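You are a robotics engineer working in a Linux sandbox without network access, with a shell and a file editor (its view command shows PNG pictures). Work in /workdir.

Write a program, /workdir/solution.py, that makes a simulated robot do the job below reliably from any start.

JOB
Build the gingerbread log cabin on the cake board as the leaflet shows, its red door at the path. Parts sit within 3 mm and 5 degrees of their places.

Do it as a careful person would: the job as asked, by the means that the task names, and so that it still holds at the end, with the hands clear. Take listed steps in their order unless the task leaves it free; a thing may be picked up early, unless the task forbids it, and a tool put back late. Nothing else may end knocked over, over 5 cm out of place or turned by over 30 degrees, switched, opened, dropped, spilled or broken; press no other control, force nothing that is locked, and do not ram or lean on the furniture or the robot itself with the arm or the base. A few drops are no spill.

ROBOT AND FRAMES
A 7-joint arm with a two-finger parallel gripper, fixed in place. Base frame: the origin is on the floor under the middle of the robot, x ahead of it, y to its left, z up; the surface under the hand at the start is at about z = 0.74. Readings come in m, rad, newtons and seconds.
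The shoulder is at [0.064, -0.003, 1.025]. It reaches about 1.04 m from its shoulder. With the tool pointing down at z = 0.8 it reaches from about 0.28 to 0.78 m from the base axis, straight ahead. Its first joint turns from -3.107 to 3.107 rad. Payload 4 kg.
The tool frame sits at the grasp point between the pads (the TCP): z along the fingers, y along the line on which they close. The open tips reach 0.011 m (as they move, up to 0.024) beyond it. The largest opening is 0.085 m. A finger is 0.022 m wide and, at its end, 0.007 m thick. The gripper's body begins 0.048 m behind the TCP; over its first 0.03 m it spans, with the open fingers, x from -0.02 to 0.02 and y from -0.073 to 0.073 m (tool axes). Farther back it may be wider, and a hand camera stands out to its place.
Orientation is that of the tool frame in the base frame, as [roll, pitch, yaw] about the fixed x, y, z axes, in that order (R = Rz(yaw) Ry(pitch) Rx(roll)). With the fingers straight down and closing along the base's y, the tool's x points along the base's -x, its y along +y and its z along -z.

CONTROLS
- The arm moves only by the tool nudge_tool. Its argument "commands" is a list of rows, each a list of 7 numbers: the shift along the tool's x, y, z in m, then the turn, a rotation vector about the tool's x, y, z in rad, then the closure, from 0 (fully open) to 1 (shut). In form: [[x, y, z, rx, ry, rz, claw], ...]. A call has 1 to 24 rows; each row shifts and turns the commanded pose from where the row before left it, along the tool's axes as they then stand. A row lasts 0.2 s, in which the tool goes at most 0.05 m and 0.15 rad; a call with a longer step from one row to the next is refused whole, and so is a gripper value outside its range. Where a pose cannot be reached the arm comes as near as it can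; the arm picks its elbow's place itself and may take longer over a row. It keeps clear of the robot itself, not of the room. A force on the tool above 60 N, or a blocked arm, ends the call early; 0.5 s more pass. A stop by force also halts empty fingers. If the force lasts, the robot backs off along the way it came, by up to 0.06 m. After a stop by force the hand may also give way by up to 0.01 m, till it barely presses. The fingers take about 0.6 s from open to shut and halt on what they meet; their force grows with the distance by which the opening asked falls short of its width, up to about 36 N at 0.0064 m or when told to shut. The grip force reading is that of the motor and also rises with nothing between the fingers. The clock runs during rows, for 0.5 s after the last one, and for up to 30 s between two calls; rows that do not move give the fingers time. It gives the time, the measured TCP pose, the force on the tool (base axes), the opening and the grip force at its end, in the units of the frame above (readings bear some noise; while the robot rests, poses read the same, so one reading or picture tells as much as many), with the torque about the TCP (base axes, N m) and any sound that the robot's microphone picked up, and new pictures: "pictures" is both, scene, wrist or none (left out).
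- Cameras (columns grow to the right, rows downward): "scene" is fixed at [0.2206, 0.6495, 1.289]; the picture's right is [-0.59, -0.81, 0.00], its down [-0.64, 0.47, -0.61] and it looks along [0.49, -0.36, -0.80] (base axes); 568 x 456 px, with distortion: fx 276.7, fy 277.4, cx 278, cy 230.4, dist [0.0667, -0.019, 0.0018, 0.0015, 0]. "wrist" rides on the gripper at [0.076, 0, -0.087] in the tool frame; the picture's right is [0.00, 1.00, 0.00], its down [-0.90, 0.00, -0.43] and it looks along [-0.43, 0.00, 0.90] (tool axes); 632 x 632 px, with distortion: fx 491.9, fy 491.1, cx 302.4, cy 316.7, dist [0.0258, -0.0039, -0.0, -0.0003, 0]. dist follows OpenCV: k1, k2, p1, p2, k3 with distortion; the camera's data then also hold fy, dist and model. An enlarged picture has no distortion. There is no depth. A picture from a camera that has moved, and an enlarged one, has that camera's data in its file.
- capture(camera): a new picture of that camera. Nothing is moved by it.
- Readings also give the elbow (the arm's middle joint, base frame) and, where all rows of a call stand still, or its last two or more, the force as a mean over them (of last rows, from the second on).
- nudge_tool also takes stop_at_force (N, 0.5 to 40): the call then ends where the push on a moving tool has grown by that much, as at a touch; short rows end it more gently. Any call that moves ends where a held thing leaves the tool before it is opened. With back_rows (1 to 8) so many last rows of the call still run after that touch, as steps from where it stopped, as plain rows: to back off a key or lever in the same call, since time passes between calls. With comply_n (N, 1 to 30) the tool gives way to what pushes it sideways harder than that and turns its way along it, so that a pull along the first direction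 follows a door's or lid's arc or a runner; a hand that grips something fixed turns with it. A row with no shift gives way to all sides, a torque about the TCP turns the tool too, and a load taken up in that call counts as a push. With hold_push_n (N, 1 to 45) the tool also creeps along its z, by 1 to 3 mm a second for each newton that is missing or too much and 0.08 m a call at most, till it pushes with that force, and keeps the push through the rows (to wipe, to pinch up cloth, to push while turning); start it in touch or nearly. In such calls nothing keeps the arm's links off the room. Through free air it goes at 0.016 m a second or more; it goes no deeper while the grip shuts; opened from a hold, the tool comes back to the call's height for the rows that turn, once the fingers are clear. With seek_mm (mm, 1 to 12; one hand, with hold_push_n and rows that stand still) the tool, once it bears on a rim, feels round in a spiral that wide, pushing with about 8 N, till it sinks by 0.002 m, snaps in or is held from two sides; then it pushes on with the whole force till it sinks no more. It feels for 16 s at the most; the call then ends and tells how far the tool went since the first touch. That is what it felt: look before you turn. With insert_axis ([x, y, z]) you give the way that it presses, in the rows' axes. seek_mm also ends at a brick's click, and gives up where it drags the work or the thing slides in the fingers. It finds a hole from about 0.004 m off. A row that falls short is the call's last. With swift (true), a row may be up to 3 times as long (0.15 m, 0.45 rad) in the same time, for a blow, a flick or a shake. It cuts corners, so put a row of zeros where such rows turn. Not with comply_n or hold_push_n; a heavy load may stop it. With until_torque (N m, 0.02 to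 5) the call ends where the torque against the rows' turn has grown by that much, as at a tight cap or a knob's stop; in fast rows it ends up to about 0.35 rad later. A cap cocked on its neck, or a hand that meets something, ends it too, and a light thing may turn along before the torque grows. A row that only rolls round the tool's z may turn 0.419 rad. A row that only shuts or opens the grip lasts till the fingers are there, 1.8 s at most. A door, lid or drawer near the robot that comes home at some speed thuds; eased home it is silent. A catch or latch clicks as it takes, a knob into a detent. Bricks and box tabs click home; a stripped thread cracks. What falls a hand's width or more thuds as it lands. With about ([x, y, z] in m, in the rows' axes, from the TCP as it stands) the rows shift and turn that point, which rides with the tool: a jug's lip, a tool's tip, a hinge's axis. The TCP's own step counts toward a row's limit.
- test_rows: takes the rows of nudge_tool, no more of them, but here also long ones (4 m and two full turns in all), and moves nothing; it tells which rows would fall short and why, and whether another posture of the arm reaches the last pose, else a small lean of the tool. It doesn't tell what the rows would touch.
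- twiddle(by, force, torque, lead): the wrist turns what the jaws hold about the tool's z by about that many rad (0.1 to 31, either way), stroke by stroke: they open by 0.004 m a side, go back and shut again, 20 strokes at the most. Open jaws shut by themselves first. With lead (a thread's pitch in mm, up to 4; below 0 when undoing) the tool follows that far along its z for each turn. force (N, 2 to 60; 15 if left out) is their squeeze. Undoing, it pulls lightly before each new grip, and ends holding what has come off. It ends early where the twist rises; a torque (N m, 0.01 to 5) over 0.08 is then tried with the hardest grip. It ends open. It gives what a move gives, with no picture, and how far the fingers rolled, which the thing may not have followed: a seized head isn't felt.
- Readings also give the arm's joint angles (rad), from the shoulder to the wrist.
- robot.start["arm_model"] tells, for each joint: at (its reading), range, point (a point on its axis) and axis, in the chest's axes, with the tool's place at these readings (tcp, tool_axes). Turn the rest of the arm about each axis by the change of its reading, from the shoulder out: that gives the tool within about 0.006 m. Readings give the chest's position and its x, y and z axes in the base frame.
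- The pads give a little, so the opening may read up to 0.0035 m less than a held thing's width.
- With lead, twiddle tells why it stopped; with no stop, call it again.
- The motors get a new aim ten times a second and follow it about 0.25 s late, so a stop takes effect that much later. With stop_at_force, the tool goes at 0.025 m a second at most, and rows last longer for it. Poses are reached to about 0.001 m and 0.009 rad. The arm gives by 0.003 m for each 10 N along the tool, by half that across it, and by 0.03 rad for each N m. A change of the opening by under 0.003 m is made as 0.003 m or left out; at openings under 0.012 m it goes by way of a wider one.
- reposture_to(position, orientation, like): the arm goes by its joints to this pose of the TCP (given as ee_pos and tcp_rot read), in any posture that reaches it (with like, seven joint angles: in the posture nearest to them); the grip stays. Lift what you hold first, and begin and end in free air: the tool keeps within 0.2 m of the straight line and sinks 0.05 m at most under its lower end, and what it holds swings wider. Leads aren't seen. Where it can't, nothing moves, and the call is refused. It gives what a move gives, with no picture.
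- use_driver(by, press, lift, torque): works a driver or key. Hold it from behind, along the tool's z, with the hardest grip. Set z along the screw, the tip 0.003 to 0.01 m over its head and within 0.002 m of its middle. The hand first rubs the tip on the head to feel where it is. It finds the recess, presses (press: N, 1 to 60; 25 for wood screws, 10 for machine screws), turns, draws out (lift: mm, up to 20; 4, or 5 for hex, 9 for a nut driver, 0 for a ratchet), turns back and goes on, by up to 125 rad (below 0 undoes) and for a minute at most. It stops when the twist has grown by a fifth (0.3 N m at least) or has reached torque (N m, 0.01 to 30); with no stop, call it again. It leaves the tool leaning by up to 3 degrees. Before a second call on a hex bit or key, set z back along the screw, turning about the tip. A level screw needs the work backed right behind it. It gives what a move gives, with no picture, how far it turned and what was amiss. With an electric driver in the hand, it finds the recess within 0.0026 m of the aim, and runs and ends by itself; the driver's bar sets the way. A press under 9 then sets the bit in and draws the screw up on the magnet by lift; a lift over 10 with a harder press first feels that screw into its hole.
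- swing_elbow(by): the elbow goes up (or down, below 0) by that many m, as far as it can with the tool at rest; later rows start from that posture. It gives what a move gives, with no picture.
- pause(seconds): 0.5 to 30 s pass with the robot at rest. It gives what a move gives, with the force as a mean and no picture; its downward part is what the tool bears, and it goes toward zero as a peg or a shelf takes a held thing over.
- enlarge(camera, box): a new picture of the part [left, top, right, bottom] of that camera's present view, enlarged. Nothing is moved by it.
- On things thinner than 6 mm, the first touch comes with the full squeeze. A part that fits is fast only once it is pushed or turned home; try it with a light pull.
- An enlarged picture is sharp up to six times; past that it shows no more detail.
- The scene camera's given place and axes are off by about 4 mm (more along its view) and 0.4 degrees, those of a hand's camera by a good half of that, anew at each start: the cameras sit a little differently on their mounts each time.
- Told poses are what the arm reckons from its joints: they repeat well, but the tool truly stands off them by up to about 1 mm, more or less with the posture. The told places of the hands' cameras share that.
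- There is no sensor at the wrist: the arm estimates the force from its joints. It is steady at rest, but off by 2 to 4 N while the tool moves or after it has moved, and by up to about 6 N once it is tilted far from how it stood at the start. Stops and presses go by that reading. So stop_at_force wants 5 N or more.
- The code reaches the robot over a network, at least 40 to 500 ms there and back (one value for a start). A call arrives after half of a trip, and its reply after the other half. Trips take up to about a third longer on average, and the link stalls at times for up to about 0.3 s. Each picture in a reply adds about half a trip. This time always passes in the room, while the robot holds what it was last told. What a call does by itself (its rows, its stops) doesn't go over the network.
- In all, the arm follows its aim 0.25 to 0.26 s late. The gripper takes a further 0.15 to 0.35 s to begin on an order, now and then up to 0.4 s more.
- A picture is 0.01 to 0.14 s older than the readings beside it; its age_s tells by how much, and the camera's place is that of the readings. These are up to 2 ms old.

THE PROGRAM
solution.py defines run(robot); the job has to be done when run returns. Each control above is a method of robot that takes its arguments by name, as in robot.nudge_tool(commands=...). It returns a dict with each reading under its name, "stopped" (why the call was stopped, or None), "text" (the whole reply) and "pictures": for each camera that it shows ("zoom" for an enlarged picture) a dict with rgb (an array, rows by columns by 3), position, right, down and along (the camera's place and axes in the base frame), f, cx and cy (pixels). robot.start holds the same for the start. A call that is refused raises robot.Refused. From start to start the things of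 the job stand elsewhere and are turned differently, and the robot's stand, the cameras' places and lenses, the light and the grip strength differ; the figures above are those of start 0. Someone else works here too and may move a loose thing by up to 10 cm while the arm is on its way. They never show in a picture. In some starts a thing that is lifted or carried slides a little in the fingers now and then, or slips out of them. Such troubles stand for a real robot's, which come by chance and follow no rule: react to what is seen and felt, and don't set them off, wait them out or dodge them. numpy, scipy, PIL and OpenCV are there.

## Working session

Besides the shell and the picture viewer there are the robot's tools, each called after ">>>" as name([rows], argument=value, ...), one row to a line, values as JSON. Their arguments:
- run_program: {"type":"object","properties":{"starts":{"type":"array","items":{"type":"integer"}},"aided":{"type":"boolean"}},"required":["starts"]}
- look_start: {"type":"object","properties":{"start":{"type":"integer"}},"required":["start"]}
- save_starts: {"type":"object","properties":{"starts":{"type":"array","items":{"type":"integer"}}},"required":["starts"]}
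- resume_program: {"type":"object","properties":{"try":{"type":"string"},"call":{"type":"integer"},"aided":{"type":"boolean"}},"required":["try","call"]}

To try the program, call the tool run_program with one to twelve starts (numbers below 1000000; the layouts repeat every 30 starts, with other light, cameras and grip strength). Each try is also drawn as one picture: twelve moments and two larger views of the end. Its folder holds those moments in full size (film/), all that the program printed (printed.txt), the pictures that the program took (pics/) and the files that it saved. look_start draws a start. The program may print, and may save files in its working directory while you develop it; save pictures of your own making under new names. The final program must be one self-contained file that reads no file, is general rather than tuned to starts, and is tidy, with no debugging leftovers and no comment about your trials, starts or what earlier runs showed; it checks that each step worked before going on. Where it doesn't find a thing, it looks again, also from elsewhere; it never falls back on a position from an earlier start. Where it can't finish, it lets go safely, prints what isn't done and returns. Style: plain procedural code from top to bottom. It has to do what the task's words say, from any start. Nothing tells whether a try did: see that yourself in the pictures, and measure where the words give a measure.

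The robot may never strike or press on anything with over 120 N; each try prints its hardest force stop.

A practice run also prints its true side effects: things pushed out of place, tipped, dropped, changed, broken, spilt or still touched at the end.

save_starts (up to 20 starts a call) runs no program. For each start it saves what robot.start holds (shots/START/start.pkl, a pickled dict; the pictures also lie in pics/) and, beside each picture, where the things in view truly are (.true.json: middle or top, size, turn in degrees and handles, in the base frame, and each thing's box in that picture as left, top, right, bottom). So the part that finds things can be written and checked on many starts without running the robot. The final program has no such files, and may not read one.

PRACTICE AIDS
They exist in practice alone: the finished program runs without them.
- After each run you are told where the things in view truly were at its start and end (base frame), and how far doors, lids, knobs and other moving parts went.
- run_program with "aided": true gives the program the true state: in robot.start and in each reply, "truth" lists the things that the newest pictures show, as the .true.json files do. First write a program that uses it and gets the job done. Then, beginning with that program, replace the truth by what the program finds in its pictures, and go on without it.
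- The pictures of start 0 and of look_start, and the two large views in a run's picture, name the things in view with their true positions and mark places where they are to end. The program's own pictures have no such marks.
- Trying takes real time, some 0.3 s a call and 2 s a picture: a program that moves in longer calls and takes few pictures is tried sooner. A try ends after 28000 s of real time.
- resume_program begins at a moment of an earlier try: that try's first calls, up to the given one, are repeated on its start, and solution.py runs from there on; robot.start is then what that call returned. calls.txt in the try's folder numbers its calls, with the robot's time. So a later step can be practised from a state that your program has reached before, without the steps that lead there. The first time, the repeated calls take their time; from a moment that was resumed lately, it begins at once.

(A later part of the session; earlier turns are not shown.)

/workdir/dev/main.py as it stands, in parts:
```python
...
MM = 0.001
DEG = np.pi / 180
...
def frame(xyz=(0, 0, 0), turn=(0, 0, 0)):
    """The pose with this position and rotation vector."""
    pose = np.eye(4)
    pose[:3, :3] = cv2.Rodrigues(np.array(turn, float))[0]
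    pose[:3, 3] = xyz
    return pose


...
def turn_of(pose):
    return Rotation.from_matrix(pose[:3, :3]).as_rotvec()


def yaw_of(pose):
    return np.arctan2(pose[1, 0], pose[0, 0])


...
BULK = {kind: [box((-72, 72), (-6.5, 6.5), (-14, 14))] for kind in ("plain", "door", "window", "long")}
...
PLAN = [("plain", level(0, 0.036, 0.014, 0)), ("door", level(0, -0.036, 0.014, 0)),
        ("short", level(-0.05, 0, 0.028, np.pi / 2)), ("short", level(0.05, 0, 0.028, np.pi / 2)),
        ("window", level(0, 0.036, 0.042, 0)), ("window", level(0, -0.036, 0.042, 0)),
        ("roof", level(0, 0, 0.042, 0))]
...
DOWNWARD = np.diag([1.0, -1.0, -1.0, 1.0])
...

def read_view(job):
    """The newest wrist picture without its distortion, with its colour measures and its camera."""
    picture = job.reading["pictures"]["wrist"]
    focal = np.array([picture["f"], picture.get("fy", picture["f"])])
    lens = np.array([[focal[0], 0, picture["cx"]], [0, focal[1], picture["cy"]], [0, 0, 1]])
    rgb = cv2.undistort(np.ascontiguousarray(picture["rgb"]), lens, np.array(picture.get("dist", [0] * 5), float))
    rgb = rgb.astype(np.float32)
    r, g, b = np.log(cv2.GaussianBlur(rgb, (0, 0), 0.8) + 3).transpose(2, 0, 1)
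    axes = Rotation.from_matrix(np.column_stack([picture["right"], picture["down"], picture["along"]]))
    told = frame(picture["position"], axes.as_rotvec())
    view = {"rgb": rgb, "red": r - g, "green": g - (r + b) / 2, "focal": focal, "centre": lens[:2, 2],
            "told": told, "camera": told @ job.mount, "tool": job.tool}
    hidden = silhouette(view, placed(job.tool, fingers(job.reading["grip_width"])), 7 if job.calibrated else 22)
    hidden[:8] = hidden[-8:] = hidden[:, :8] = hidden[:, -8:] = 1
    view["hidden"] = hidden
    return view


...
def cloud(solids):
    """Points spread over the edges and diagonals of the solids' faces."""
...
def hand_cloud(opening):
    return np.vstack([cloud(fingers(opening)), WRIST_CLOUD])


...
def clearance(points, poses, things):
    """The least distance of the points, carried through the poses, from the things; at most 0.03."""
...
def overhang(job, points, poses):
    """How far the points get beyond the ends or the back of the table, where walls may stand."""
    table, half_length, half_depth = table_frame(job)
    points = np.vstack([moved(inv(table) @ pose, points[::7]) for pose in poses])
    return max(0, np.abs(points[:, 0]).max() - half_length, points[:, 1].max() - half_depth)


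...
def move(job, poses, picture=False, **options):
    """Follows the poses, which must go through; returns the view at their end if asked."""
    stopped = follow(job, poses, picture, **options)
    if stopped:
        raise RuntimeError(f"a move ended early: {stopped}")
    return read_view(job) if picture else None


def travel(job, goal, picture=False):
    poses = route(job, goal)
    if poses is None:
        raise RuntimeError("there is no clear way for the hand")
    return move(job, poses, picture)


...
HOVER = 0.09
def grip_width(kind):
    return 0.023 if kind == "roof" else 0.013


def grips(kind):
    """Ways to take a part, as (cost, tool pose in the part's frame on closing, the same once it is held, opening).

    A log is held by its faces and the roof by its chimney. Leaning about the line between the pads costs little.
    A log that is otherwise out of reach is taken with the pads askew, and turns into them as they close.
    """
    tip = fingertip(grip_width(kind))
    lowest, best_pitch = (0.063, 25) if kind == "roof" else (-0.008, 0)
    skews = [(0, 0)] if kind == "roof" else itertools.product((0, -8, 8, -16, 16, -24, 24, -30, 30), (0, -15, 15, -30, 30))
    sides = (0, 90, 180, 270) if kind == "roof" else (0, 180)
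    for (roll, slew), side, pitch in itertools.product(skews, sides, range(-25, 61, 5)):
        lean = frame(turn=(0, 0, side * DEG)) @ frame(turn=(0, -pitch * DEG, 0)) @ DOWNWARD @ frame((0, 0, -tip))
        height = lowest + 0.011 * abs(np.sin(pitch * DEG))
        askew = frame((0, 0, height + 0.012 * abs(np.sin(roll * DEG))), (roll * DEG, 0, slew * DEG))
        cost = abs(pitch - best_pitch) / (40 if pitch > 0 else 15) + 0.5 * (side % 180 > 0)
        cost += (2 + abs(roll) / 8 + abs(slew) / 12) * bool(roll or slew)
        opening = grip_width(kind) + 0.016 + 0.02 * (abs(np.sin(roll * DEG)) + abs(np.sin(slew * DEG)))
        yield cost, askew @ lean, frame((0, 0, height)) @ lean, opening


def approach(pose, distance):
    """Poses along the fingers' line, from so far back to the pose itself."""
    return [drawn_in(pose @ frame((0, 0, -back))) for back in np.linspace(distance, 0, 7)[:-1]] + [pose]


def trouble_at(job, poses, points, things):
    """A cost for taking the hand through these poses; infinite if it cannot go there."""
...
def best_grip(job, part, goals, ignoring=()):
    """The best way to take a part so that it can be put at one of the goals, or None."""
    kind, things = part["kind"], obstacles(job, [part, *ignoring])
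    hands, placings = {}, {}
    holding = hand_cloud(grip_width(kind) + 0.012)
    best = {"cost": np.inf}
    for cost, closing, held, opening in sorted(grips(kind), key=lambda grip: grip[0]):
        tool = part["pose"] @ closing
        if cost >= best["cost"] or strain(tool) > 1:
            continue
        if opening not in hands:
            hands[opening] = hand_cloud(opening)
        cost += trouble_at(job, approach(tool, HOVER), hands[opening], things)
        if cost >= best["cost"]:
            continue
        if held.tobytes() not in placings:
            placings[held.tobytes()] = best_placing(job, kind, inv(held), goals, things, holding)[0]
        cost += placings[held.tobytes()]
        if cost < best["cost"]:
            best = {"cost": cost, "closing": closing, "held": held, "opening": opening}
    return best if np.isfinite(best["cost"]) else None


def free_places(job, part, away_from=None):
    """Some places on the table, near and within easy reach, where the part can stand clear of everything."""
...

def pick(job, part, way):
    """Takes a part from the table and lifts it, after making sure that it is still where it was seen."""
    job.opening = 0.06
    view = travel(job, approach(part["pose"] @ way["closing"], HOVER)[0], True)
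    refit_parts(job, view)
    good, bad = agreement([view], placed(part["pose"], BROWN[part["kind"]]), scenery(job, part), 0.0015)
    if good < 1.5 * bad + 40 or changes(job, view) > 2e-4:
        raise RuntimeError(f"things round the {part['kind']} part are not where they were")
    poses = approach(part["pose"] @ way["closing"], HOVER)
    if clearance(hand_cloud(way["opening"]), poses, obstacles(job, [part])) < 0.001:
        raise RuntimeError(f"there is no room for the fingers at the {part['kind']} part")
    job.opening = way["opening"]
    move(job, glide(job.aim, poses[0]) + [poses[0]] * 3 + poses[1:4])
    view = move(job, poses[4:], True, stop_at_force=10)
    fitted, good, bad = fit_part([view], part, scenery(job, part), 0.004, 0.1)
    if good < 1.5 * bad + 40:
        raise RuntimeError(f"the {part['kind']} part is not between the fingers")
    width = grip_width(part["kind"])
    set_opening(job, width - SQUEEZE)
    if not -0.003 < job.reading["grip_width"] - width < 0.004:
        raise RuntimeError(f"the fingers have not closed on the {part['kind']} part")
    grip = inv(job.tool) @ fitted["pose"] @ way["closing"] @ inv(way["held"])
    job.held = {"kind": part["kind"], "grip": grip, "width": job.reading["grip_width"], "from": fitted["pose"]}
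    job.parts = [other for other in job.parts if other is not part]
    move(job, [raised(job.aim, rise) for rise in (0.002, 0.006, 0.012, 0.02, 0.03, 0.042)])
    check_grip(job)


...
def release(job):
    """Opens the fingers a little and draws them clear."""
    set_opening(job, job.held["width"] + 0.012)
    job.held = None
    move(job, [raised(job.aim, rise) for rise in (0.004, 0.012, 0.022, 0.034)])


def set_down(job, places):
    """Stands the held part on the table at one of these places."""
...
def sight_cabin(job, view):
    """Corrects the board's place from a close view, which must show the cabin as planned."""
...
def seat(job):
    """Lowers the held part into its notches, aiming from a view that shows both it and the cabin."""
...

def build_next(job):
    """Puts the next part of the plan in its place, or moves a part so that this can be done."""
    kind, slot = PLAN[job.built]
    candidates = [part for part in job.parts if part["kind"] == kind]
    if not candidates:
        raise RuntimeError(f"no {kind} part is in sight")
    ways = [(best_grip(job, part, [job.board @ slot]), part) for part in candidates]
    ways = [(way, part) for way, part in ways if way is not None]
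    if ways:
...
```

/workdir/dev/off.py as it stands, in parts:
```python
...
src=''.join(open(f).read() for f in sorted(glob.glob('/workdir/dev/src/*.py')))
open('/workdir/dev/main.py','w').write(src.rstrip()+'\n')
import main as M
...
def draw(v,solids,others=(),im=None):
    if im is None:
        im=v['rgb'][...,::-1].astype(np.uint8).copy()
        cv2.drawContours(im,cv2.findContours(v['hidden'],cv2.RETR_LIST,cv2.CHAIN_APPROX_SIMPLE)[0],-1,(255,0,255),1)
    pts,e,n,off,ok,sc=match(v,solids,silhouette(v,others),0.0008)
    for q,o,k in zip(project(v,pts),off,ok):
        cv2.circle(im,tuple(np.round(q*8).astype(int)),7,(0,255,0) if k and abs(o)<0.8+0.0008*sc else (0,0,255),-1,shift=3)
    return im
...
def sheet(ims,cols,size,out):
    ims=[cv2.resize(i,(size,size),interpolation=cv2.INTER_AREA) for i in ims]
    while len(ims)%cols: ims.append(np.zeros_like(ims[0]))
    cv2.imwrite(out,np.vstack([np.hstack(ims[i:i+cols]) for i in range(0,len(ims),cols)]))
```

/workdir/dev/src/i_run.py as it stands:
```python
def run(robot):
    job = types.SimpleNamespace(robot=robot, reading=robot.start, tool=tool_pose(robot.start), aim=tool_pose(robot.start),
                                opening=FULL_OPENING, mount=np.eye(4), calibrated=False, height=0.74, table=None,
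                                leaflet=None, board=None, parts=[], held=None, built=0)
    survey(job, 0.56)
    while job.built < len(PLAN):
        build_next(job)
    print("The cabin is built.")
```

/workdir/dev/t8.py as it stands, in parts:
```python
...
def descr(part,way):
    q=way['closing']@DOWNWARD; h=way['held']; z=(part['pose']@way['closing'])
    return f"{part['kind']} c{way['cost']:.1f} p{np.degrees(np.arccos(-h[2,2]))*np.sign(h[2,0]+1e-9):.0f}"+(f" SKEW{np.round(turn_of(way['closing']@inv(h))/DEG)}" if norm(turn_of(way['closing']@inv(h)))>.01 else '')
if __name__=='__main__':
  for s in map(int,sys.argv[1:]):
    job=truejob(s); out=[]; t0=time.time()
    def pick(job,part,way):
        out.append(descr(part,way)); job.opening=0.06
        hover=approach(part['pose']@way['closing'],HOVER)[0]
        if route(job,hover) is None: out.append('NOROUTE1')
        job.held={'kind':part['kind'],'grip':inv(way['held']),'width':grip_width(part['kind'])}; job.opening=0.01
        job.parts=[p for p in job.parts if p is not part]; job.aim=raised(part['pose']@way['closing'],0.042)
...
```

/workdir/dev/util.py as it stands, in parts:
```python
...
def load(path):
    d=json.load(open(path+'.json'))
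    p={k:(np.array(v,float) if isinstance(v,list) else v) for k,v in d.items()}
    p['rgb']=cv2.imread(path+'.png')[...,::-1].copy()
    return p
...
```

View /workdir/dev/a.png

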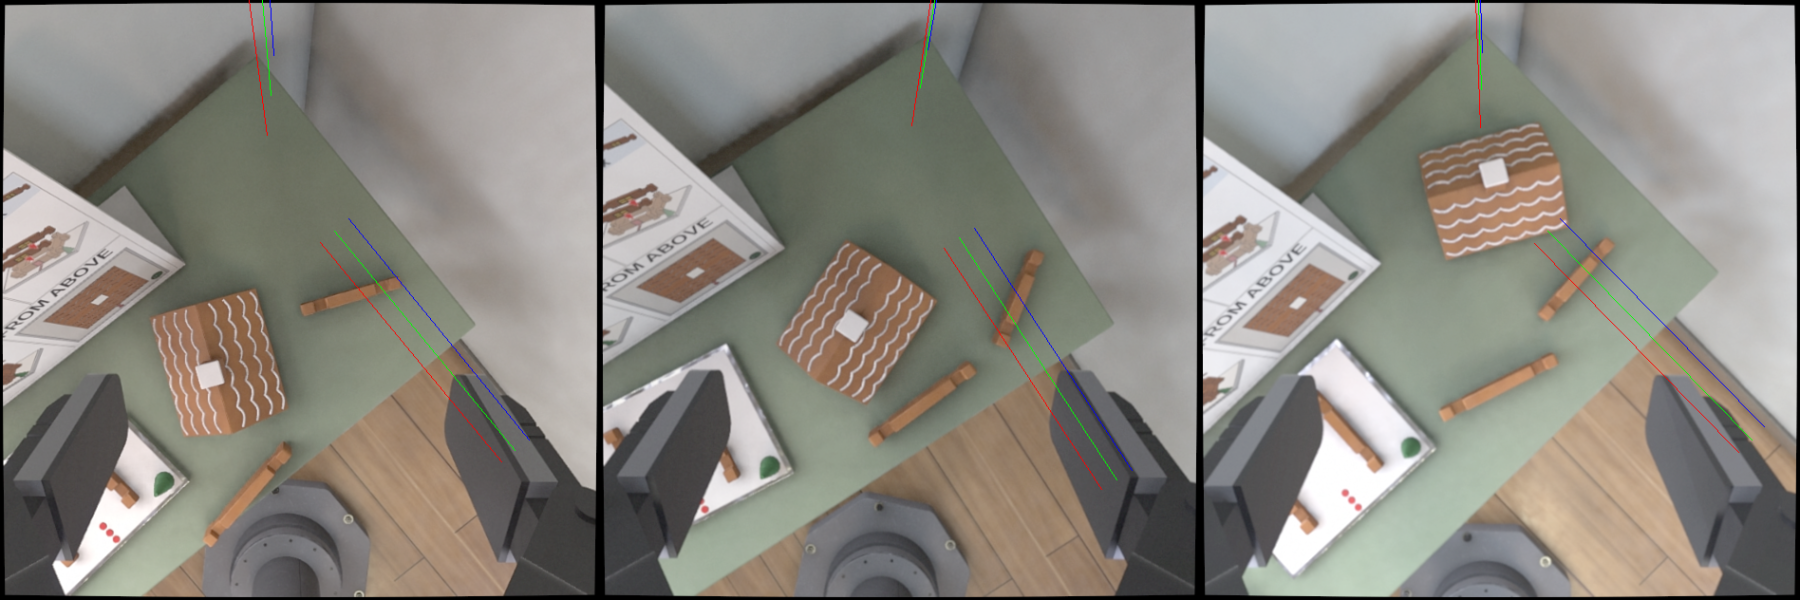

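```bash
cd /workdir; python3 - <<'E'
p='dev/src/f_route.py'; s=open(p).read()
s=s.replace('"""How far the points get beyond the ends or the back of the table, where walls may stand."""','"""How far the points get behind the table or well beyond its ends, where walls may stand."""')
s=s.replace("np.abs(points[:, 0]).max() - half_length,","np.abs(points[:, 0]).max() - half_length - 0.06,")
open(p,'w').write(s)
p='dev/src/h_handle.py'; s=open(p).read()
old=s[s.index("    for (roll, slew), side, pitch in"):s.index("def approach")]
new='''    for (roll, slew), side, pitch, play in itertools.product(skews, sides, range(-25, 61, 5), (16, 11, 7)):
        lean = frame(turn=(0, 0, side * DEG)) @ frame(turn=(0, -pitch * DEG, 0)) @ DOWNWARD @ frame((0, 0, -tip))
        height = lowest + 0.011 * abs(np.sin(pitch * DEG))
        askew = frame((0, 0, height + 0.012 * abs(np.sin(roll * DEG))), (roll * DEG, 0, slew * DEG))
        cost = abs(pitch - best_pitch) / (40 if pitch > 0 else 15) + 0.5 * (side % 180 > 0) + (16 - play) ** 2 / 150
        cost += (2 + abs(roll) / 8 + abs(slew) / 12) * bool(roll or slew)
        opening = grip_width(kind) + MM * round(play + 20 * (abs(np.sin(roll * DEG)) + abs(np.sin(slew * DEG))))
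        yield cost, askew @ lean, frame((0, 0, height)) @ lean, opening


'''
s=s.replace(old,new)
s=s.replace('''        cost += trouble_at(job, approach(tool, HOVER), hands[opening], things)
        if cost >= best["cost"]:
            continue
''','''        cost += trouble_at(job, approach(tool, HOVER), hands[opening], things)
        if cost >= best["cost"]:
            continue
        if not np.allclose(closing, held) and clearance(bulk, [tool @ inv(held)], things) < 0.004:
            continue
''')
s=s.replace("    holding = hand_cloud(grip_width(kind) + 0.012)\n","    holding, bulk = hand_cloud(grip_width(kind) + 0.012), cloud(BULK[kind])\n")
s=s.replace('''    best = {"cost": np.inf}
''','''    best = {"cost": np.inf, "part": part, "goals": goals}
''').replace('''best = {"cost": cost, "closing": closing, "held": held, "opening": opening}
    return best if np.isfinite(best["cost"]) else None''','''best.update(cost=cost, closing=closing, held=held, opening=opening)
    return best''').replace("one of the goals, or None.","one of the goals; its cost is infinite if there is none.")
s=s.replace("def pick(job, part, way):","def pick(job, way):").replace('''    job.opening = 0.06
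    view = travel(job, approach''','''    part, job.opening = way["part"], 0.06
    view = travel(job, approach''')
s=s[:s.index("def build_next")]+'''def next_move(job):
    """The easiest way on: the next part straight to its place, or to a handier spot, or another part out of its way."""
    kind, slot = PLAN[job.built]
    candidates = [part for part in job.parts if part["kind"] == kind]
    if not candidates:
        raise RuntimeError(f"no {kind} part is in sight")
    detour = 3
    options = [{**best_grip(job, part, [job.board @ slot]), "final": True} for part in candidates]
    for part in candidates:
        if min(way["cost"] for way in options) > detour:
            way = best_grip(job, part, free_places(job, part))
            options.append({**way, "cost": way["cost"] + detour, "final": False})
    for part, other in itertools.product(candidates, job.parts):
        if (other is not part and norm(other["pose"][:2, 3] - part["pose"][:2, 3]) < 0.22
                and min(way["cost"] for way in options) > 2 * detour):
            then = best_grip(job, part, [job.board @ slot] + free_places(job, part)[:4], [other])["cost"]
            way = best_grip(job, other, free_places(job, other, part["pose"]))
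            options.append({**way, "cost": way["cost"] + then + detour, "final": False})
    way = min(options, key=lambda option: option["cost"])
    if np.isinf(way["cost"]):
        raise RuntimeError(f"the {kind} part is out of reach")
    return way


def build_on(job):
    way = next_move(job)
    pick(job, way)
    if way["final"]:
        seat(job)
        release(job)
        job.built += 1
        job.opening = 0.06
        sight_cabin(job, move(job, approach(job.aim, 0.07)[::-1], True))
    else:
        set_down(job, way["goals"])


'''
open(p,'w').write(s)
for p in ('dev/src/i_run.py','dev/t8.py'):
    s=open(p).read().replace('build_next','build_on').replace("def pick(job,part,way):\n","def pick(job,way):\n        part=way['part']\n")
    s=s.replace("""else '')
if __name__""","""else '')+f" o{way['opening']*1000:.0f}"
if __name__""")
    open(p,'w').write(s)
E
cat > dev/hooks.py <<'E'


# ======== development hooks
import pickle as _pk, time as _tm, functools as _ft, traceback as _tb
_LOG = open(globals().get("_LOGNAME", "log.txt"), "w", buffering=1)
_ST = {"n": 0, "pics": 0, "t0": _tm.time(), "job": None}
np.set_printoptions(precision=1, suppress=True, linewidth=200)
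def _log(*a): print(f"[{_ST['n']:3d}/p{_ST['pics']:2d} {_tm.time()-_ST['t0']:4.0f}s]", *a, file=_LOG)
def _d(T): return f"{T[:3,3]*1000}mm {turn_of(T)/DEG}deg"
class _Rec:
    def __init__(s, robot):
        s.r, s.start, s.Refused = robot, robot.start, robot.Refused
        s.f = open("rec.pkl", "wb") if not globals().get("_REPLAY") else None
        s.save("start", {}, robot.start)
    def save(s, name, kw, res):
        if s.f:
            r = dict(res); r["pictures"] = {k: {a: b for a, b in p.items() if a != "rgb"} for k, p in res.get("pictures", {}).items()}
            _pk.dump((name, kw, r), s.f); s.f.flush()
    def __getattr__(s, name):
        def call(**kw):
            res = getattr(s.r, name)(**kw); _ST["n"] += 1; s.save(name, kw, res)
            if "wrist" in res.get("pictures", {}): _ST["pics"] += 1
            if res.get("stopped"): _log("STOPPED", res["stopped"], res.get("contact_force"), res.get("grip_width"))
            if "sound" in res.get("text", "") or "hear" in res.get("text", ""): _log("SOUND", [l for l in res["text"].splitlines() if "sound" in l or "hear" in l])
            j = res.get("joint angles")
            if j and (abs(j[2]) > 0.9 or abs(j[4]) > 2.1): _log("joints", j)
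            return res
        return call
def _wrap(name, before=None, after=None):
    f = globals().get(name)
    if f is None: return
    @_ft.wraps(f)
    def g(*a, **k):
        m = before(*a, **k) if before else None
        try: r = f(*a, **k)
        except RuntimeError as e:
            if not getattr(e, "_seen", 0): e._seen = 1; _log("RAISED in", name, ":", e)
            raise
        if after: after(m, r, *a, **k)
        return r
    globals()[name] = g
_AG = []
_wrap("agreement", after=lambda m, r, *a, **k: _AG.append(f"{r[0]}/{r[1]}"))
def _ag(n=1):
    s = " ".join(_AG[-n:]); _AG.clear(); return s
def _setjob(job, *a, **k): _ST["job"] = job
_wrap("survey", _setjob, lambda m, r, job, *a: _log("survey built", job.built, "; ".join(f"{p['kind']} {p['pose'][:2,3]*1000} {yaw_of(p['pose'])/DEG:.0f}" + ("" if p['pose'][2,2] > .99 else f" z{p['pose'][2,3]*1000:.0f} up{p['pose'][2,:3]}") for p in job.parts)))
_wrap("study_cabin", after=lambda m, r, job: _log("study", len(r), "views board", _d(job.board), "mount", _d(job.mount), _ag()))
def _way(m, w, job):
    h = w["held"]
    _log("== next", job.built, w["part"]["kind"], "final" if w["final"] else "MOVE", f"cost {w['cost']:.1f} pitch {np.degrees(np.arccos(np.clip(-h[2,2],-1,1)))*np.sign(h[2,0]+1e-9):.0f} skew {turn_of(w['closing']@inv(h))/DEG} open {w['opening']*1000:.0f}")
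_wrap("next_move", after=_way)
_wrap("changes", after=lambda m, r, *a: _log(f"  changes {r*1e6:.0f} mm2", _ag()))
_wrap("pick", lambda job, w: w["part"]["pose"].copy(), lambda m, r, job, w: _log("  picked: moved", (job.held["from"]-m)[:3,3]*1000, "off plan", _d(job.held["grip"] @ inv(inv(w["held"]))), "width", job.held["width"], job.reading["grip_width"], "force", job.reading["finger_force"], job.reading["contact_force"], _ag()))
_wrap("measure_grip", lambda job, v: job.held["grip"].copy(), lambda m, r, job, v: _log("  in hand", _d(inv(m) @ job.held["grip"]), _ag(3)))
_wrap("sight_cabin", lambda job, v: job.board.copy(), lambda m, r, job, v: _log("  cabin", _d(inv(m) @ r), _ag()))
_wrap("lower", after=lambda m, r, job, tool, *a: _log(f"  lowered to {r*1000:.1f}", "off", (job.tool - tool)[:2,3]*1000, "force", job.reading["contact_force"], job.reading["joint angles"]))
for _n in ("move", "travel", "seat", "set_down", "sweep_table", "build_on"): _wrap(_n)
_run = run
def run(robot):
    try: _run(_Rec(robot))
    except Exception:
        _log(_tb.format_exc()); raise
    _log("end")
E
cat > dev/mk.sh <<'E'
cd /workdir; cat dev/src/*.py > dev/main.py; cat dev/main.py dev/hooks.py > solution.py; python3 -m pyflakes dev/main.py 2>/dev/null; python3 -c "import ast;ast.parse(open('/workdir/solution.py').read())"
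E
sh dev/mk.sh; python3 dev/t8.py 3 4 11 13 14 18 | cut -c1-330
```

```text
3 6s plain c1.4 p25 o29 h0.07 | door c0.6 p0 o29 h0.07 | short c0.7 p5 o29 h0.08 | roof c4.5 p30 o39 MOVED[0.42 0.52] | short c2.2 p45 o29 h0.19 | window c1.5 p25 o29 h0.09 | window c0.6 p0 o29 h0.09 | roof c0.0 p25 o39 h0.09
4 8s plain c0.6 p0 o29 h0.09 | door c0.6 p0 o29 h0.07 | short c0.6 p0 o29 h0.08 | roof c5.3 p25 o39 MOVED[0.32 0.48] | short c5.2 p55 o29 MOVED[0.76 0.01] | short c0.9 p5 o29 h0.09 | window c0.6 p0 o29 h0.09 | window c1.0 p15 o29 h0.12 | roof c0.0 p25 o39 h0.09
11 3s plain c0.6 p0 o29 h0.09 | door c0.6 p0 o29 h0.09 | short c0.6 p0 o29 h0.08 | short c2.8 p-25 o29 h0.09 | window c0.6 p0 o29 h0.09 | window c0.7 p0 o29 h0.09 | roof c0.0 p25 o39 h0.09
13 5s plain c0.6 p0 o29 h0.07 | door c0.6 p0 o29 h0.09 | short c0.6 p0 o29 h0.08 | short c4.1 p35 o29 MOVED[ 0.67 -0.01] | short c0.7 p0 o29 h0.09 | window c0.8 p0 o29 h0.09 | window c1.4 p25 o29 h0.09 | roof c0.0 p25 o39 h0.09
14 6s plain c0.8 p5 o29 h0.09 | door c2.0 p0 o20 h0.07 | short c0.6 p0 o29 h0.08 | short c3.7 p-25 o29 h0.08 | window c0.6 p0 o29 h0.09 | window c5.4 p0 SKEW[16. -0. -0.] o35 h0.09 | roof c0.0 p25 o39 h0.09
18 8s plain c1.5 p0 o24 h0.09 | door c0.6 p0 o29 h0.07 | short c0.6 p0 o29 h0.08 | roof c3.6 p25 o39 MOVED[0.32 0.45] | short c1.9 p15 o29 h0.08 | window c0.6 p0 o29 h0.09 | window c0.8 p0 o24 h0.09 | roof c0.0 p25 o39 h0.09
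```

>>> run_program(starts=[0])

```text
start 0: the program crashed; ended at 142 s after 39 calls; force stops 0; side effects: gc plain is still touched; picture: runs/008_start0/film.png
truly, at the start (base frame, m): cake board middle [0.574, 0.313, 0.764], turned -55.0 degrees; door log middle [0.384, 0.454, 0.754], turned -41.0 degrees; long log middle [0.642, 0.079, 0.754], turned 119.0 degrees; short log middle [0.35, 0.587, 0.754], turned -12.0 degrees; window log middle [0.326, 0.429, 0.754], turned -45.0 degrees; short log middle [0.829, 0.049, 0.754], turned 64.0 degrees; window log middle [0.459, 0.502, 0.754], turned 161.0 degrees; cabin roof middle [0.745, 0.169, 0.784], turned 37.0 degrees; cabin leaflet middle [0.712, 0.43, 0.888], turned -45.0 degrees
truly, at the end (base frame, m): cake board middle [0.573, 0.314, 0.764], turned -54.0 degrees; door log middle [0.384, 0.454, 0.754], turned -41.0 degrees; long log middle [0.599, 0.336, 0.81], turned 126.0 degrees; short log middle [0.35, 0.587, 0.754], turned -12.0 degrees; window log middle [0.326, 0.429, 0.754], turned -45.0 degrees; short log middle [0.829, 0.049, 0.754], turned 64.0 degrees; window log middle [0.459, 0.502, 0.754], turned 161.0 degrees; cabin roof middle [0.745, 0.169, 0.784], turned 37.0 degrees; cabin leaflet middle [0.712, 0.43, 0.888], turned -45.0 degrees
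Traceback (most recent call last):
  File "solution.py", line 1140, in run
    try: _run(_Rec(robot))
         ~~~~^^^^^^^^^^^^^
  File "solution.py", line 1078, in run
    build_on(job)
    ~~~~~~~~^^^^^
  File "solution.py", line 1114, in g
    try: r = f(*a, **k)
             ~^^^^^^^^^
  File "solution.py", line 1063, in build_on
    seat(job)
    ~~~~^^^^^
  File "solution.py", line 1114, in g
    try: r = f(*a, **k)
             ~^^^^^^^^^
  File "solution.py", line 1032, in seat
    raise RuntimeError(f"the {kind} part does not go into its notches")
RuntimeError: the plain part does not go into its notches
```

```bash
cd /workdir; wc -l dev/src/*; ls runs/008_start0; cat runs/008_start0/log.txt | head -50 | cut -c1-260
```

```text
   72 dev/src/a_head.py
   70 dev/src/b_shapes.py
   94 dev/src/c_arm.py
  142 dev/src/d_see.py
  165 dev/src/e_survey.py
  104 dev/src/f_route.py
  153 dev/src/g_look.py
  271 dev/src/h_handle.py
    8 dev/src/i_run.py
 1079 total
calls.txt
film
film.png
log.txt
pics
printed.txt
rec.pkl
solution.py
[  8/p 6   14s] study 3 views board [572.1 313.4 751.6]mm [  0.    0.  -54.5]deg mount [ 0.6  1.6 -2.4]mm [ 0.1 -0.  -0. ]deg 1376/3
[ 10/p 8   22s] survey built 0 roof [743.  169.6] 37; plain [640.   78.9] 119; window [456.6 502.1] 161; door [381.5 453.4] 139; window [323.5 428.7] 135; short [828.9  49.9] 64; short [347.8 587.6] 168
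[ 10/p 8   23s] == next 0 plain final cost 0.9 pitch 10 skew [ 0. -0.  0.] open 29
[ 11/p 9   25s]   changes 0 mm2 452/1
[ 15/p10   28s]   picked: moved [ 0.5 -0.9  0. ] off plan [-0.8  0.2 -0.4]mm [-0. -0. -0.]deg width 0.0128 0.0128 force 13.6 [-0.3, -1.1, -2.4] 408/50
[ 17/p11   33s]   in hand [-1.  -1.  -2.9]mm [-0.4  1.3  0.1]deg 165/0
[ 17/p11   33s]   cabin [-0.  -0.1 -0.2]mm [-0. -0. -0.]deg 316/0
[ 20/p11   38s] STOPPED stopped in row 7: the force on the tool changed by as much as was asked; the commanded pose now lies on the row's line, as far along as the tool got [1.3, -0.3, -0.9] 0.0128
[ 20/p11   38s]   lowered to 12.9 off [-0.2  1.2] force [1.3, -0.3, -0.9] [0.222, 1.122, -0.632, 0.972, 0.401, 1.192, 1.496]
[ 23/p12   44s]   in hand [-0.1 -0.2 -0.9]mm [-0.3  0.5 -0.1]deg 175/0
[ 23/p12   44s]   cabin [-0.2 -0.  -0.1]mm [-0. -0.  0.]deg 304/0
[ 26/p12   49s] STOPPED stopped in row 10: the force on the tool changed by as much as was asked; the commanded pose now lies on the row's line, as far along as the tool got [0.1, -3.4, 0.8] 0.0128
[ 26/p12   49s]   lowered to 5.1 off [ 0.5 -1.3] force [0.1, -3.4, 0.8] [0.211, 1.136, -0.634, 0.97, 0.396, 1.185, 1.504]
[ 29/p13   54s]   in hand [-0.  -0.1 -0.4]mm [-0.4  0.1  0.1]deg 179/0
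[ 29/p13   54s]   cabin [-0.8 -0.1 -0.1]mm [ 0.  -0.   0.1]deg 301/0
[ 32/p13   60s] STOPPED stopped in row 11: the force on the tool changed by as much as was asked; the commanded pose now lies on the row's line, as far along as the tool got [-0.7, -1.6, -0.3] 0.0128
[ 32/p13   60s]   lowered to 4.5 off [-0.7 -0.2] force [-0.7, -1.6, -0.3] [0.22, 1.141, -0.627, 0.955, 0.387, 1.204, 1.51]
[ 35/p14   65s]   in hand [ 0.  -0.1  0. ]mm [-0.2 -0.3 -0. ]deg 179/1
[ 35/p14   65s]   cabin [ 0.1  0.1 -0.1]mm [-0. -0. -0.]deg 300/0
[ 38/p14   71s] STOPPED stopped in row 8: the force on the tool changed by as much as was asked; the commanded pose now lies on the row's line, as far along as the tool got [-0.8, -1.4, 0.6] 0.0124
[ 38/p14   71s]   lowered to 11.8 off [ 0.2 -0.4] force [-0.8, -1.4, 0.6] [0.229, 1.133, -0.62, 0.944, 0.377, 1.22, 1.513]
[ 39/p14   72s] RAISED in seat : the plain part does not go into its notches
[ 39/p14   72s] Traceback (most recent call last):
  File "solution.py", line 1140, in run
    try: _run(_Rec(robot))
         ~~~~^^^^^^^^^^^^^
  File "solution.py", line 1078, in run
    build_on(job)
    ~~~~~~~~^^^^^
  File "solution.py", line 1114, in g
    try: r = f(*a, **k)
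             ~^^^^^^^^^
  File "solution.py", line 1063, in build_on
    seat(job)
    ~~~~^^^^^
  File "solution.py", line 1114, in g
    try: r = f(*a, **k)
             ~^^^^^^^^^
  File "solution.py", line 1032, in seat
    raise RuntimeError(f"the {kind} part does not go into its notches")
RuntimeError: the plain part does not go into its notches
```

```bash
cd /workdir; cat > dev/replay.py <<'E'
"""python3 dev/replay.py RUN [pictures to show]: replays the run with the present code, drawing each agreement check"""
import sys,os; sys.path.insert(0,'/workdir/dev')
from off import *
import pickle
def records(run):
    out=[]; f=open(f'{run}/rec.pkl','rb')
    while True:
        try: out.append(pickle.load(f))
        except EOFError: break
    files=sorted(glob.glob(f'{run}/pics/*_wrist.png')); k=0
    for name,kw,r in out:
        if 'wrist' in r['pictures']: r['pictures']['wrist']['file']=files[k]; r['pictures']['wrist']['k']=k; k+=1
    return out
def with_rgb(r):
    r=dict(r); r['pictures']={k:dict(p) for k,p in r['pictures'].items()}
    if 'wrist' in r['pictures']: r['pictures']['wrist']['rgb']=cv2.imread(r['pictures']['wrist']['file'])[...,::-1].copy()
    return r
class End(BaseException): pass
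class Fake:
    Refused=ValueError
    def __init__(s,run,stop=10**9): s.rec=records(run); s.start=with_rgb(s.rec[0][2]); s.i=0; s.stop=stop
    def __getattr__(s,name):
        def call(**kw):
            s.i+=1
            if s.i>=len(s.rec) or s.i>s.stop: raise End()
            if s.rec[s.i][0]!=name or kw.get('pictures')!=s.rec[s.i][1].get('pictures'): print('DIVERGED at',s.i); raise End()
            return with_rgb(s.rec[s.i][2])
        return call
def replay(run,show=(),stop=10**9,src=None):
    G={'_REPLAY':1,'_LOGNAME':'/workdir/dev/replay.log','__name__':'x'}
    exec(compile(open(src).read() if src else open('/workdir/dev/main.py').read()+open('/workdir/dev/hooks.py').read(),'solution','exec'),G)
    ims={}; views={}; rv=G['read_view']; ag=G['agreement']; G['CHECKS']=[]
    def read_view(job):
        v=rv(job); v['k']=job.reading['pictures']['wrist']['k']; views[v['k']]=v; return v
    def agreement(vs,solids,others,*a):
        r=ag(vs,solids,others,*a); G['CHECKS'].append((sys._getframe(1).f_code.co_name,[v['k'] for v in vs],solids,list(others),r))
        for v in vs:
            if v['k'] in show and r[0]>0.3*r[1] : ims[v['k']]=draw(v,solids,others,ims.get(v['k']))
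        return r
    G['read_view'],G['agreement']=read_view,agreement
    try: G['run'](Fake(run,stop))
    except End: pass
    except RuntimeError as e: print('raised',e)
    G['VIEWS']=views
    if show: sheet([ims.get(k,views[k]['rgb'][...,::-1].astype(np.uint8)) for k in show if k in views],min(len(show),3 if len(show)>4 else 2),632 if len(show)<=4 else 520,'/workdir/dev/a.png')
    return G
if __name__=='__main__':
    run=sys.argv[1]; show=[int(a) for a in sys.argv[2:] if a!='own']
    rec=records(run); stop=max([i for i,r in enumerate(rec) if r[2]['pictures'].get('wrist',{}).get('k') in show] or [10**9])
    replay(run,show,stop,f'{run}/solution.py' if 'own' in sys.argv else None)
E
python3 dev/replay.py runs/008_start0 9 10 11 12; python3 - <<'E'
import sys; sys.path.insert(0,'/workdir/dev')
from replay import *
rec=records('/workdir/runs/008_start0')
for i in (13,14,15,19,20,21,25,26,31,32,37,38,39): r=rec[i][2]; print(i,len(rec[i][1]['commands']),r['ee_pos'],r['contact_force'],r['moment'],r['grip_width'],r['finger_force'])
print(rec[20][2]['text'])
E
```

```text
13 5 [0.6419, 0.075, 0.7706] [1.2, -1.0, -1.1] [0.25, -0.17, 0.1] 0.0291 0.0
14 3 [0.642, 0.075, 0.7709] [1.3, -1.2, -1.2] [0.27, -0.16, 0.04] 0.0128 14.2
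15 6 [0.6421, 0.0751, 0.813] [-0.3, -1.1, -2.4] [0.18, -0.01, -0.08] 0.0128 13.6
19 5 [0.6021, 0.3313, 0.8035] [-1.4, -0.9, 1.0] [0.04, -0.44, -0.08] 0.0124 13.4
20 11 [0.6019, 0.3326, 0.7984] [1.3, -0.3, -0.9] [0.12, 0.18, 0.03] 0.0128 13.6
21 4 [0.6018, 0.3315, 0.8284] [-0.4, -2.0, -2.3] [0.25, -0.05, 0.05] 0.0128 13.7
25 5 [0.6019, 0.331, 0.8038] [-0.2, -0.2, -1.1] [-0.1, -0.16, -0.04] 0.0128 13.4
26 11 [0.6025, 0.3301, 0.7914] [0.1, -3.4, 0.8] [0.15, -0.39, 0.02] 0.0128 13.9
31 5 [0.6022, 0.3306, 0.8043] [0.0, -2.1, -0.4] [0.43, -0.04, 0.17] 0.0124 13.9
32 11 [0.6015, 0.3307, 0.7911] [-0.7, -1.6, -0.3] [0.26, -0.11, 0.04] 0.0128 13.3
37 5 [0.601, 0.3333, 0.8042] [-0.8, -1.2, 1.0] [0.01, -0.21, 0.01] 0.0124 13.4
38 11 [0.6008, 0.333, 0.7983] [-0.8, -1.4, 0.6] [0.16, -0.18, -0.03] 0.0124 13.4
39 4 [0.6005, 0.3331, 0.8283] [-1.2, -2.0, -1.5] [0.41, -0.28, -0.2] 0.0124 13.7
time_s: 80.6
ee_pos: [0.6019, 0.3326, 0.7984]
tcp_rot: [-3.134, -0.19, 2.19]
contact_force: [1.3, -0.3, -0.9]
moment: [0.12, 0.18, 0.03]
grip_width: 0.0128
finger_force: 13.6
joint angles: [0.222, 1.122, -0.632, 0.972, 0.401, 1.192, 1.496]
elbow: [0.4299, 0.0758, 1.2108]
joints allow a turn about the tool's z of: [5.061, -1.745]
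chest position: [-0.0001, 0.0001, 1.0247]
chest axes: [[1.0, 0.0, 0.0], [0.0, 1.0, 0.0], [0.0, 0.0, 1.0]]
stopped in row 7: the force on the tool changed by as much as was asked; the commanded pose now lies on the row's line, as far along as the tool got
```

View /workdir/dev/a.png

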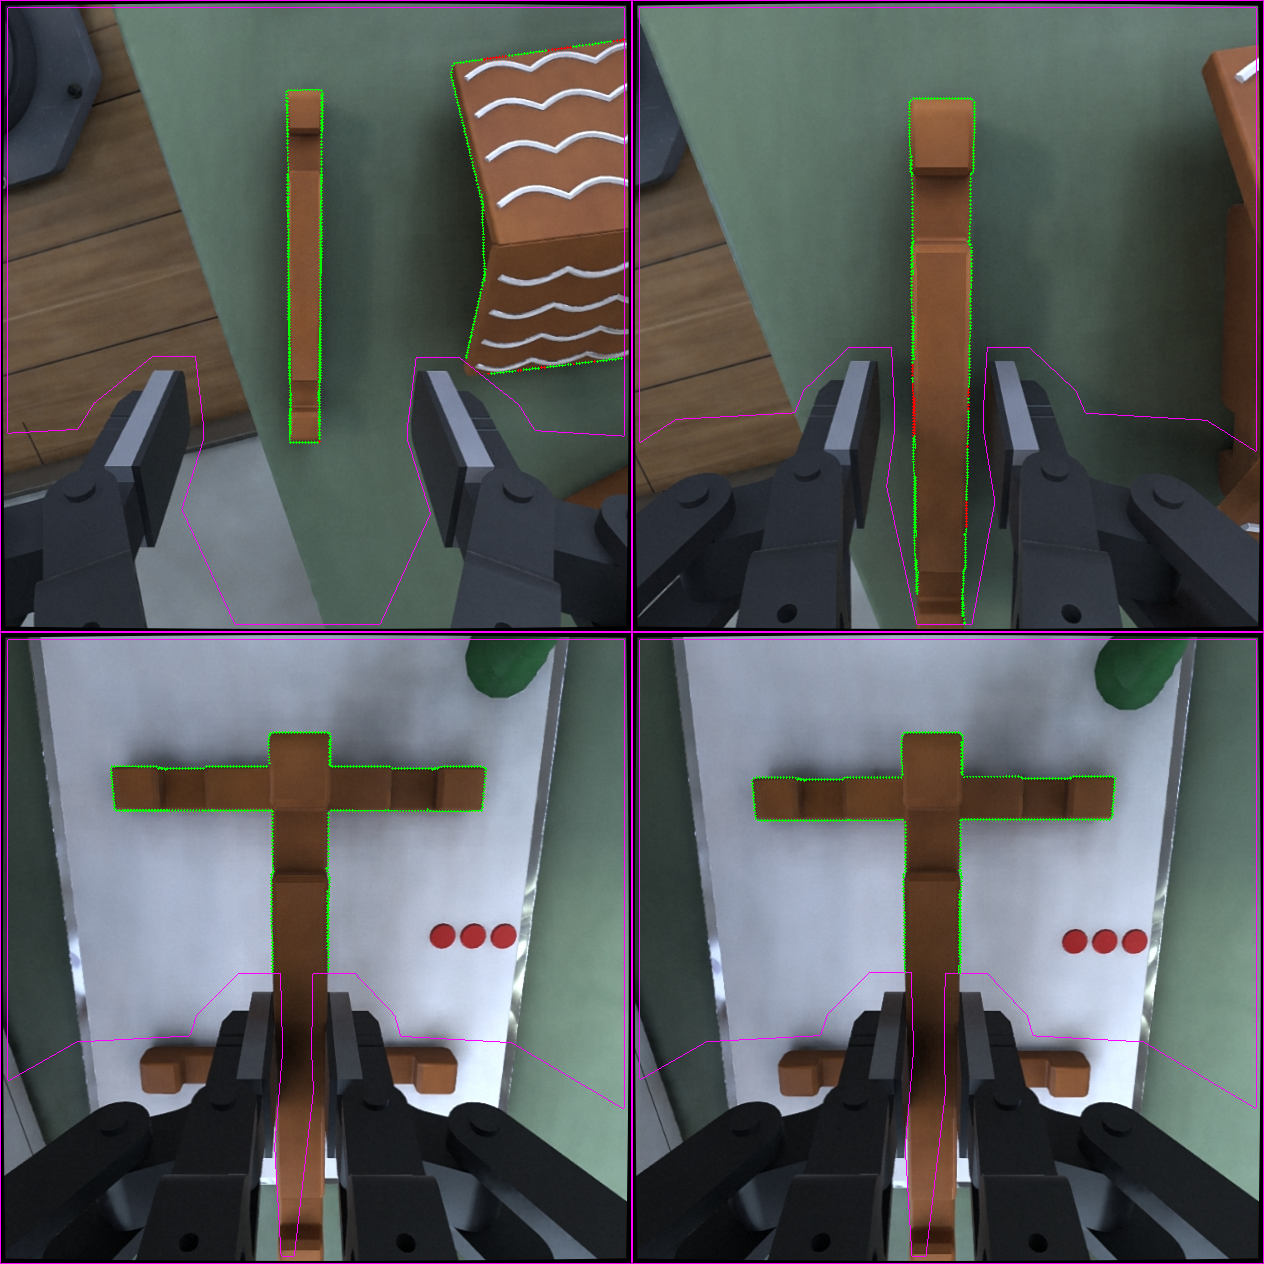

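```bash
cd /workdir; tail -24 runs/006_start0/printed.txt | cut -c1-150; python3 - <<'E'
import sys; sys.path.insert(0,'/workdir/dev')
from replay import *
np.set_printoptions(precision=0,linewidth=200)
rec=records('/workdir/runs/008_start0')
for i,row,a,b in ((13,130,268,286),(13,130,334,350),(17,120,262,280),(17,120,322,340),(17,280,264,280),(17,280,320,336)):
    im=with_rgb(rec[i][2])['pictures']['wrist']['rgb'].astype(float)
    print(i,row,a); print(im[row-4:row+5,a:b].mean(0).T)
E
```

```text
[0.3999, 0.4001, 0.9997] [3.142, 0.003, 1.571] [0.682, 0.576, -0.328, 1.25, 0.183, 1.347, 0.567]
[0.3999, 0.4001, 0.9997] [3.142, 0.003, 1.571] [0.682, 0.576, -0.328, 1.25, 0.183, 1.347, 0.567]
[0.4004, 0.4011, 0.9997] [3.142, 0.003, 1.571] [0.684, 0.579, -0.328, 1.244, 0.185, 1.349, 0.567]
[0.4004, 0.401, 0.9997] [3.142, 0.003, 1.571] [0.684, 0.579, -0.328, 1.244, 0.185, 1.349, 0.567]
[0.3994, 0.4015, 0.9995] [3.142, 0.003, 1.571] [0.686, 0.579, -0.328, 1.244, 0.185, 1.349, 0.565]
[0.3996, 0.4014, 0.9996] [3.142, 0.003, 1.571] [0.686, 0.579, -0.328, 1.244, 0.185, 1.349, 0.565]
[0.4003, 0.4022, 0.9999] [3.142, 0.003, 1.571] [0.686, 0.581, -0.328, 1.241, 0.185, 1.351, 0.565]
[0.4001, 0.4019, 1.0002] [3.142, 0.003, 1.571] [0.686, 0.579, -0.328, 1.243, 0.185, 1.351, 0.565]
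[0.4001, 0.4019, 1.0001] [3.142, 0.003, 1.571] [0.686, 0.579, -0.328, 1.243, 0.185, 1.351, 0.565]
[0.3997, 0.4035, 1.0] [3.142, 0.003, 1.571] [0.689, 0.583, -0.328, 1.237, 0.185, 1.353, 0.564]
[0.3998, 0.4034, 1.0] [3.142, 0.003, 1.571] [0.688, 0.583, -0.328, 1.237, 0.185, 1.353, 0.564]
[0.3998, 0.4034, 1.0] [3.142, 0.003, 1.571] [0.688, 0.583, -0.328, 1.237, 0.185, 1.353, 0.564]
[0.3998, 0.4034, 1.0] [3.142, 0.003, 1.571] [0.688, 0.583, -0.328, 1.237, 0.185, 1.353, 0.564]
[0.4002, 0.4042, 1.0001] [3.142, 0.003, 1.571] [0.689, 0.585, -0.328, 1.234, 0.185, 1.354, 0.564]
[0.4002, 0.4041, 1.0001] [3.142, 0.003, 1.571] [0.689, 0.585, -0.328, 1.234, 0.185, 1.354, 0.564]
[0.4002, 0.4041, 1.0001] [3.142, 0.003, 1.571] [0.689, 0.585, -0.328, 1.234, 0.185, 1.354, 0.564]
[0.4002, 0.4041, 1.0001] [-3.141, 0.003, 1.562] [0.691, 0.585, -0.326, 1.234, 0.183, 1.354, 0.555]
[0.4002, 0.4041, 1.0001] [-3.141, 0.003, 1.562] [0.691, 0.585, -0.326, 1.234, 0.185, 1.354, 0.557]
[0.4002, 0.4041, 1.0001] [-3.141, 0.003, 1.562] [0.691, 0.585, -0.326, 1.234, 0.185, 1.354, 0.557]
[0.4002, 0.4041, 1.0001] [-3.141, 0.003, 1.562] [0.691, 0.585, -0.326, 1.234, 0.185, 1.354, 0.557]
[0.4002, 0.4041, 1.0001] [-3.141, 0.003, 1.562] [0.691, 0.585, -0.326, 1.234, 0.185, 1.354, 0.557]
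[0.4002, 0.4041, 1.0001] [-3.141, 0.004, 1.554] [0.691, 0.585, -0.325, 1.234, 0.183, 1.354, 0.548]
[0.4002, 0.4041, 1.0001] [-3.141, 0.004, 1.554] [0.691, 0.585, -0.325, 1.234, 0.183, 1.354, 0.548]
[0.4003, 0.4041, 1.0001] [-3.141, 0.004, 1.554] [0.691, 0.585, -0.325, 1.234, 0.183, 1.354, 0.548]
13 130 268
[[ 84.  84.  84.  83.  81.  79.  78.  78.  84.  94. 110. 127. 131. 134. 136. 142. 143. 144.]
 [101. 101. 101.  99.  97.  95.  92.  88.  84.  77.  76.  84.  85.  87.  87.  92.  93.  93.]
 [ 92.  93.  92.  91.  88.  87.  84.  80.  73.  61.  54.  58.  56.  56.  56.  60.  60.  61.]]
13 130 334
[[139. 138. 135. 129. 129. 131. 130. 121. 102.  80.  73.  71.  70.  69.  70.  71.]
 [ 90.  90.  88.  82.  82.  83.  85.  85.  84.  82.  86.  88.  88.  87.  87.  87.]
 [ 59.  59.  57.  52.  52.  55.  58.  63.  68.  73.  80.  82.  82.  81.  82.  82.]]
17 120 262
[[101. 101. 100. 100. 103. 111. 101.  90.  99. 102. 103. 103. 103. 103. 102. 102. 103. 103.]
 [107. 108. 107. 107. 107. 109.  87.  64.  66.  66.  65.  67.  66.  67.  67.  66.  66.  67.]
 [120. 121. 120. 119. 120. 117.  86.  51.  46.  43.  41.  42.  40.  41.  41.  40.  40.  41.]]
17 120 322
[[99. 98. 98. 97. 96. 94. 94. 89. 83. 94. 91. 87. 87. 85. 83. 83. 83. 84.]
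 [63. 63. 63. 62. 62. 62. 62. 61. 64. 87. 92. 91. 91. 89. 88. 88. 88. 88.]
 [39. 39. 39. 38. 39. 38. 40. 43. 53. 87. 98. 99. 98. 97. 96. 95. 96. 96.]]
17 280 264
[[175. 175. 174. 172. 172. 173. 179. 153.  84.  81.  85.  87.  87.  91.  91.  90.]
 [184. 184. 184. 182. 182. 182. 183. 147.  65.  53.  54.  54.  54.  58.  58.  57.]
 [205. 205. 204. 204. 203. 203. 200. 154.  60.  37.  33.  31.  31.  35.  34.  34.]]
17 280 320
[[ 88.  89.  88.  84.  84.  82.  76.  72. 118. 159. 155. 151. 149. 149. 150. 150.]
 [ 57.  57.  57.  53.  54.  53.  51.  54. 110. 161. 161. 159. 157. 157. 157. 158.]
 [ 36.  36.  36.  33.  34.  34.  36.  45. 112. 172. 177. 175. 173. 173. 173. 173.]]
```

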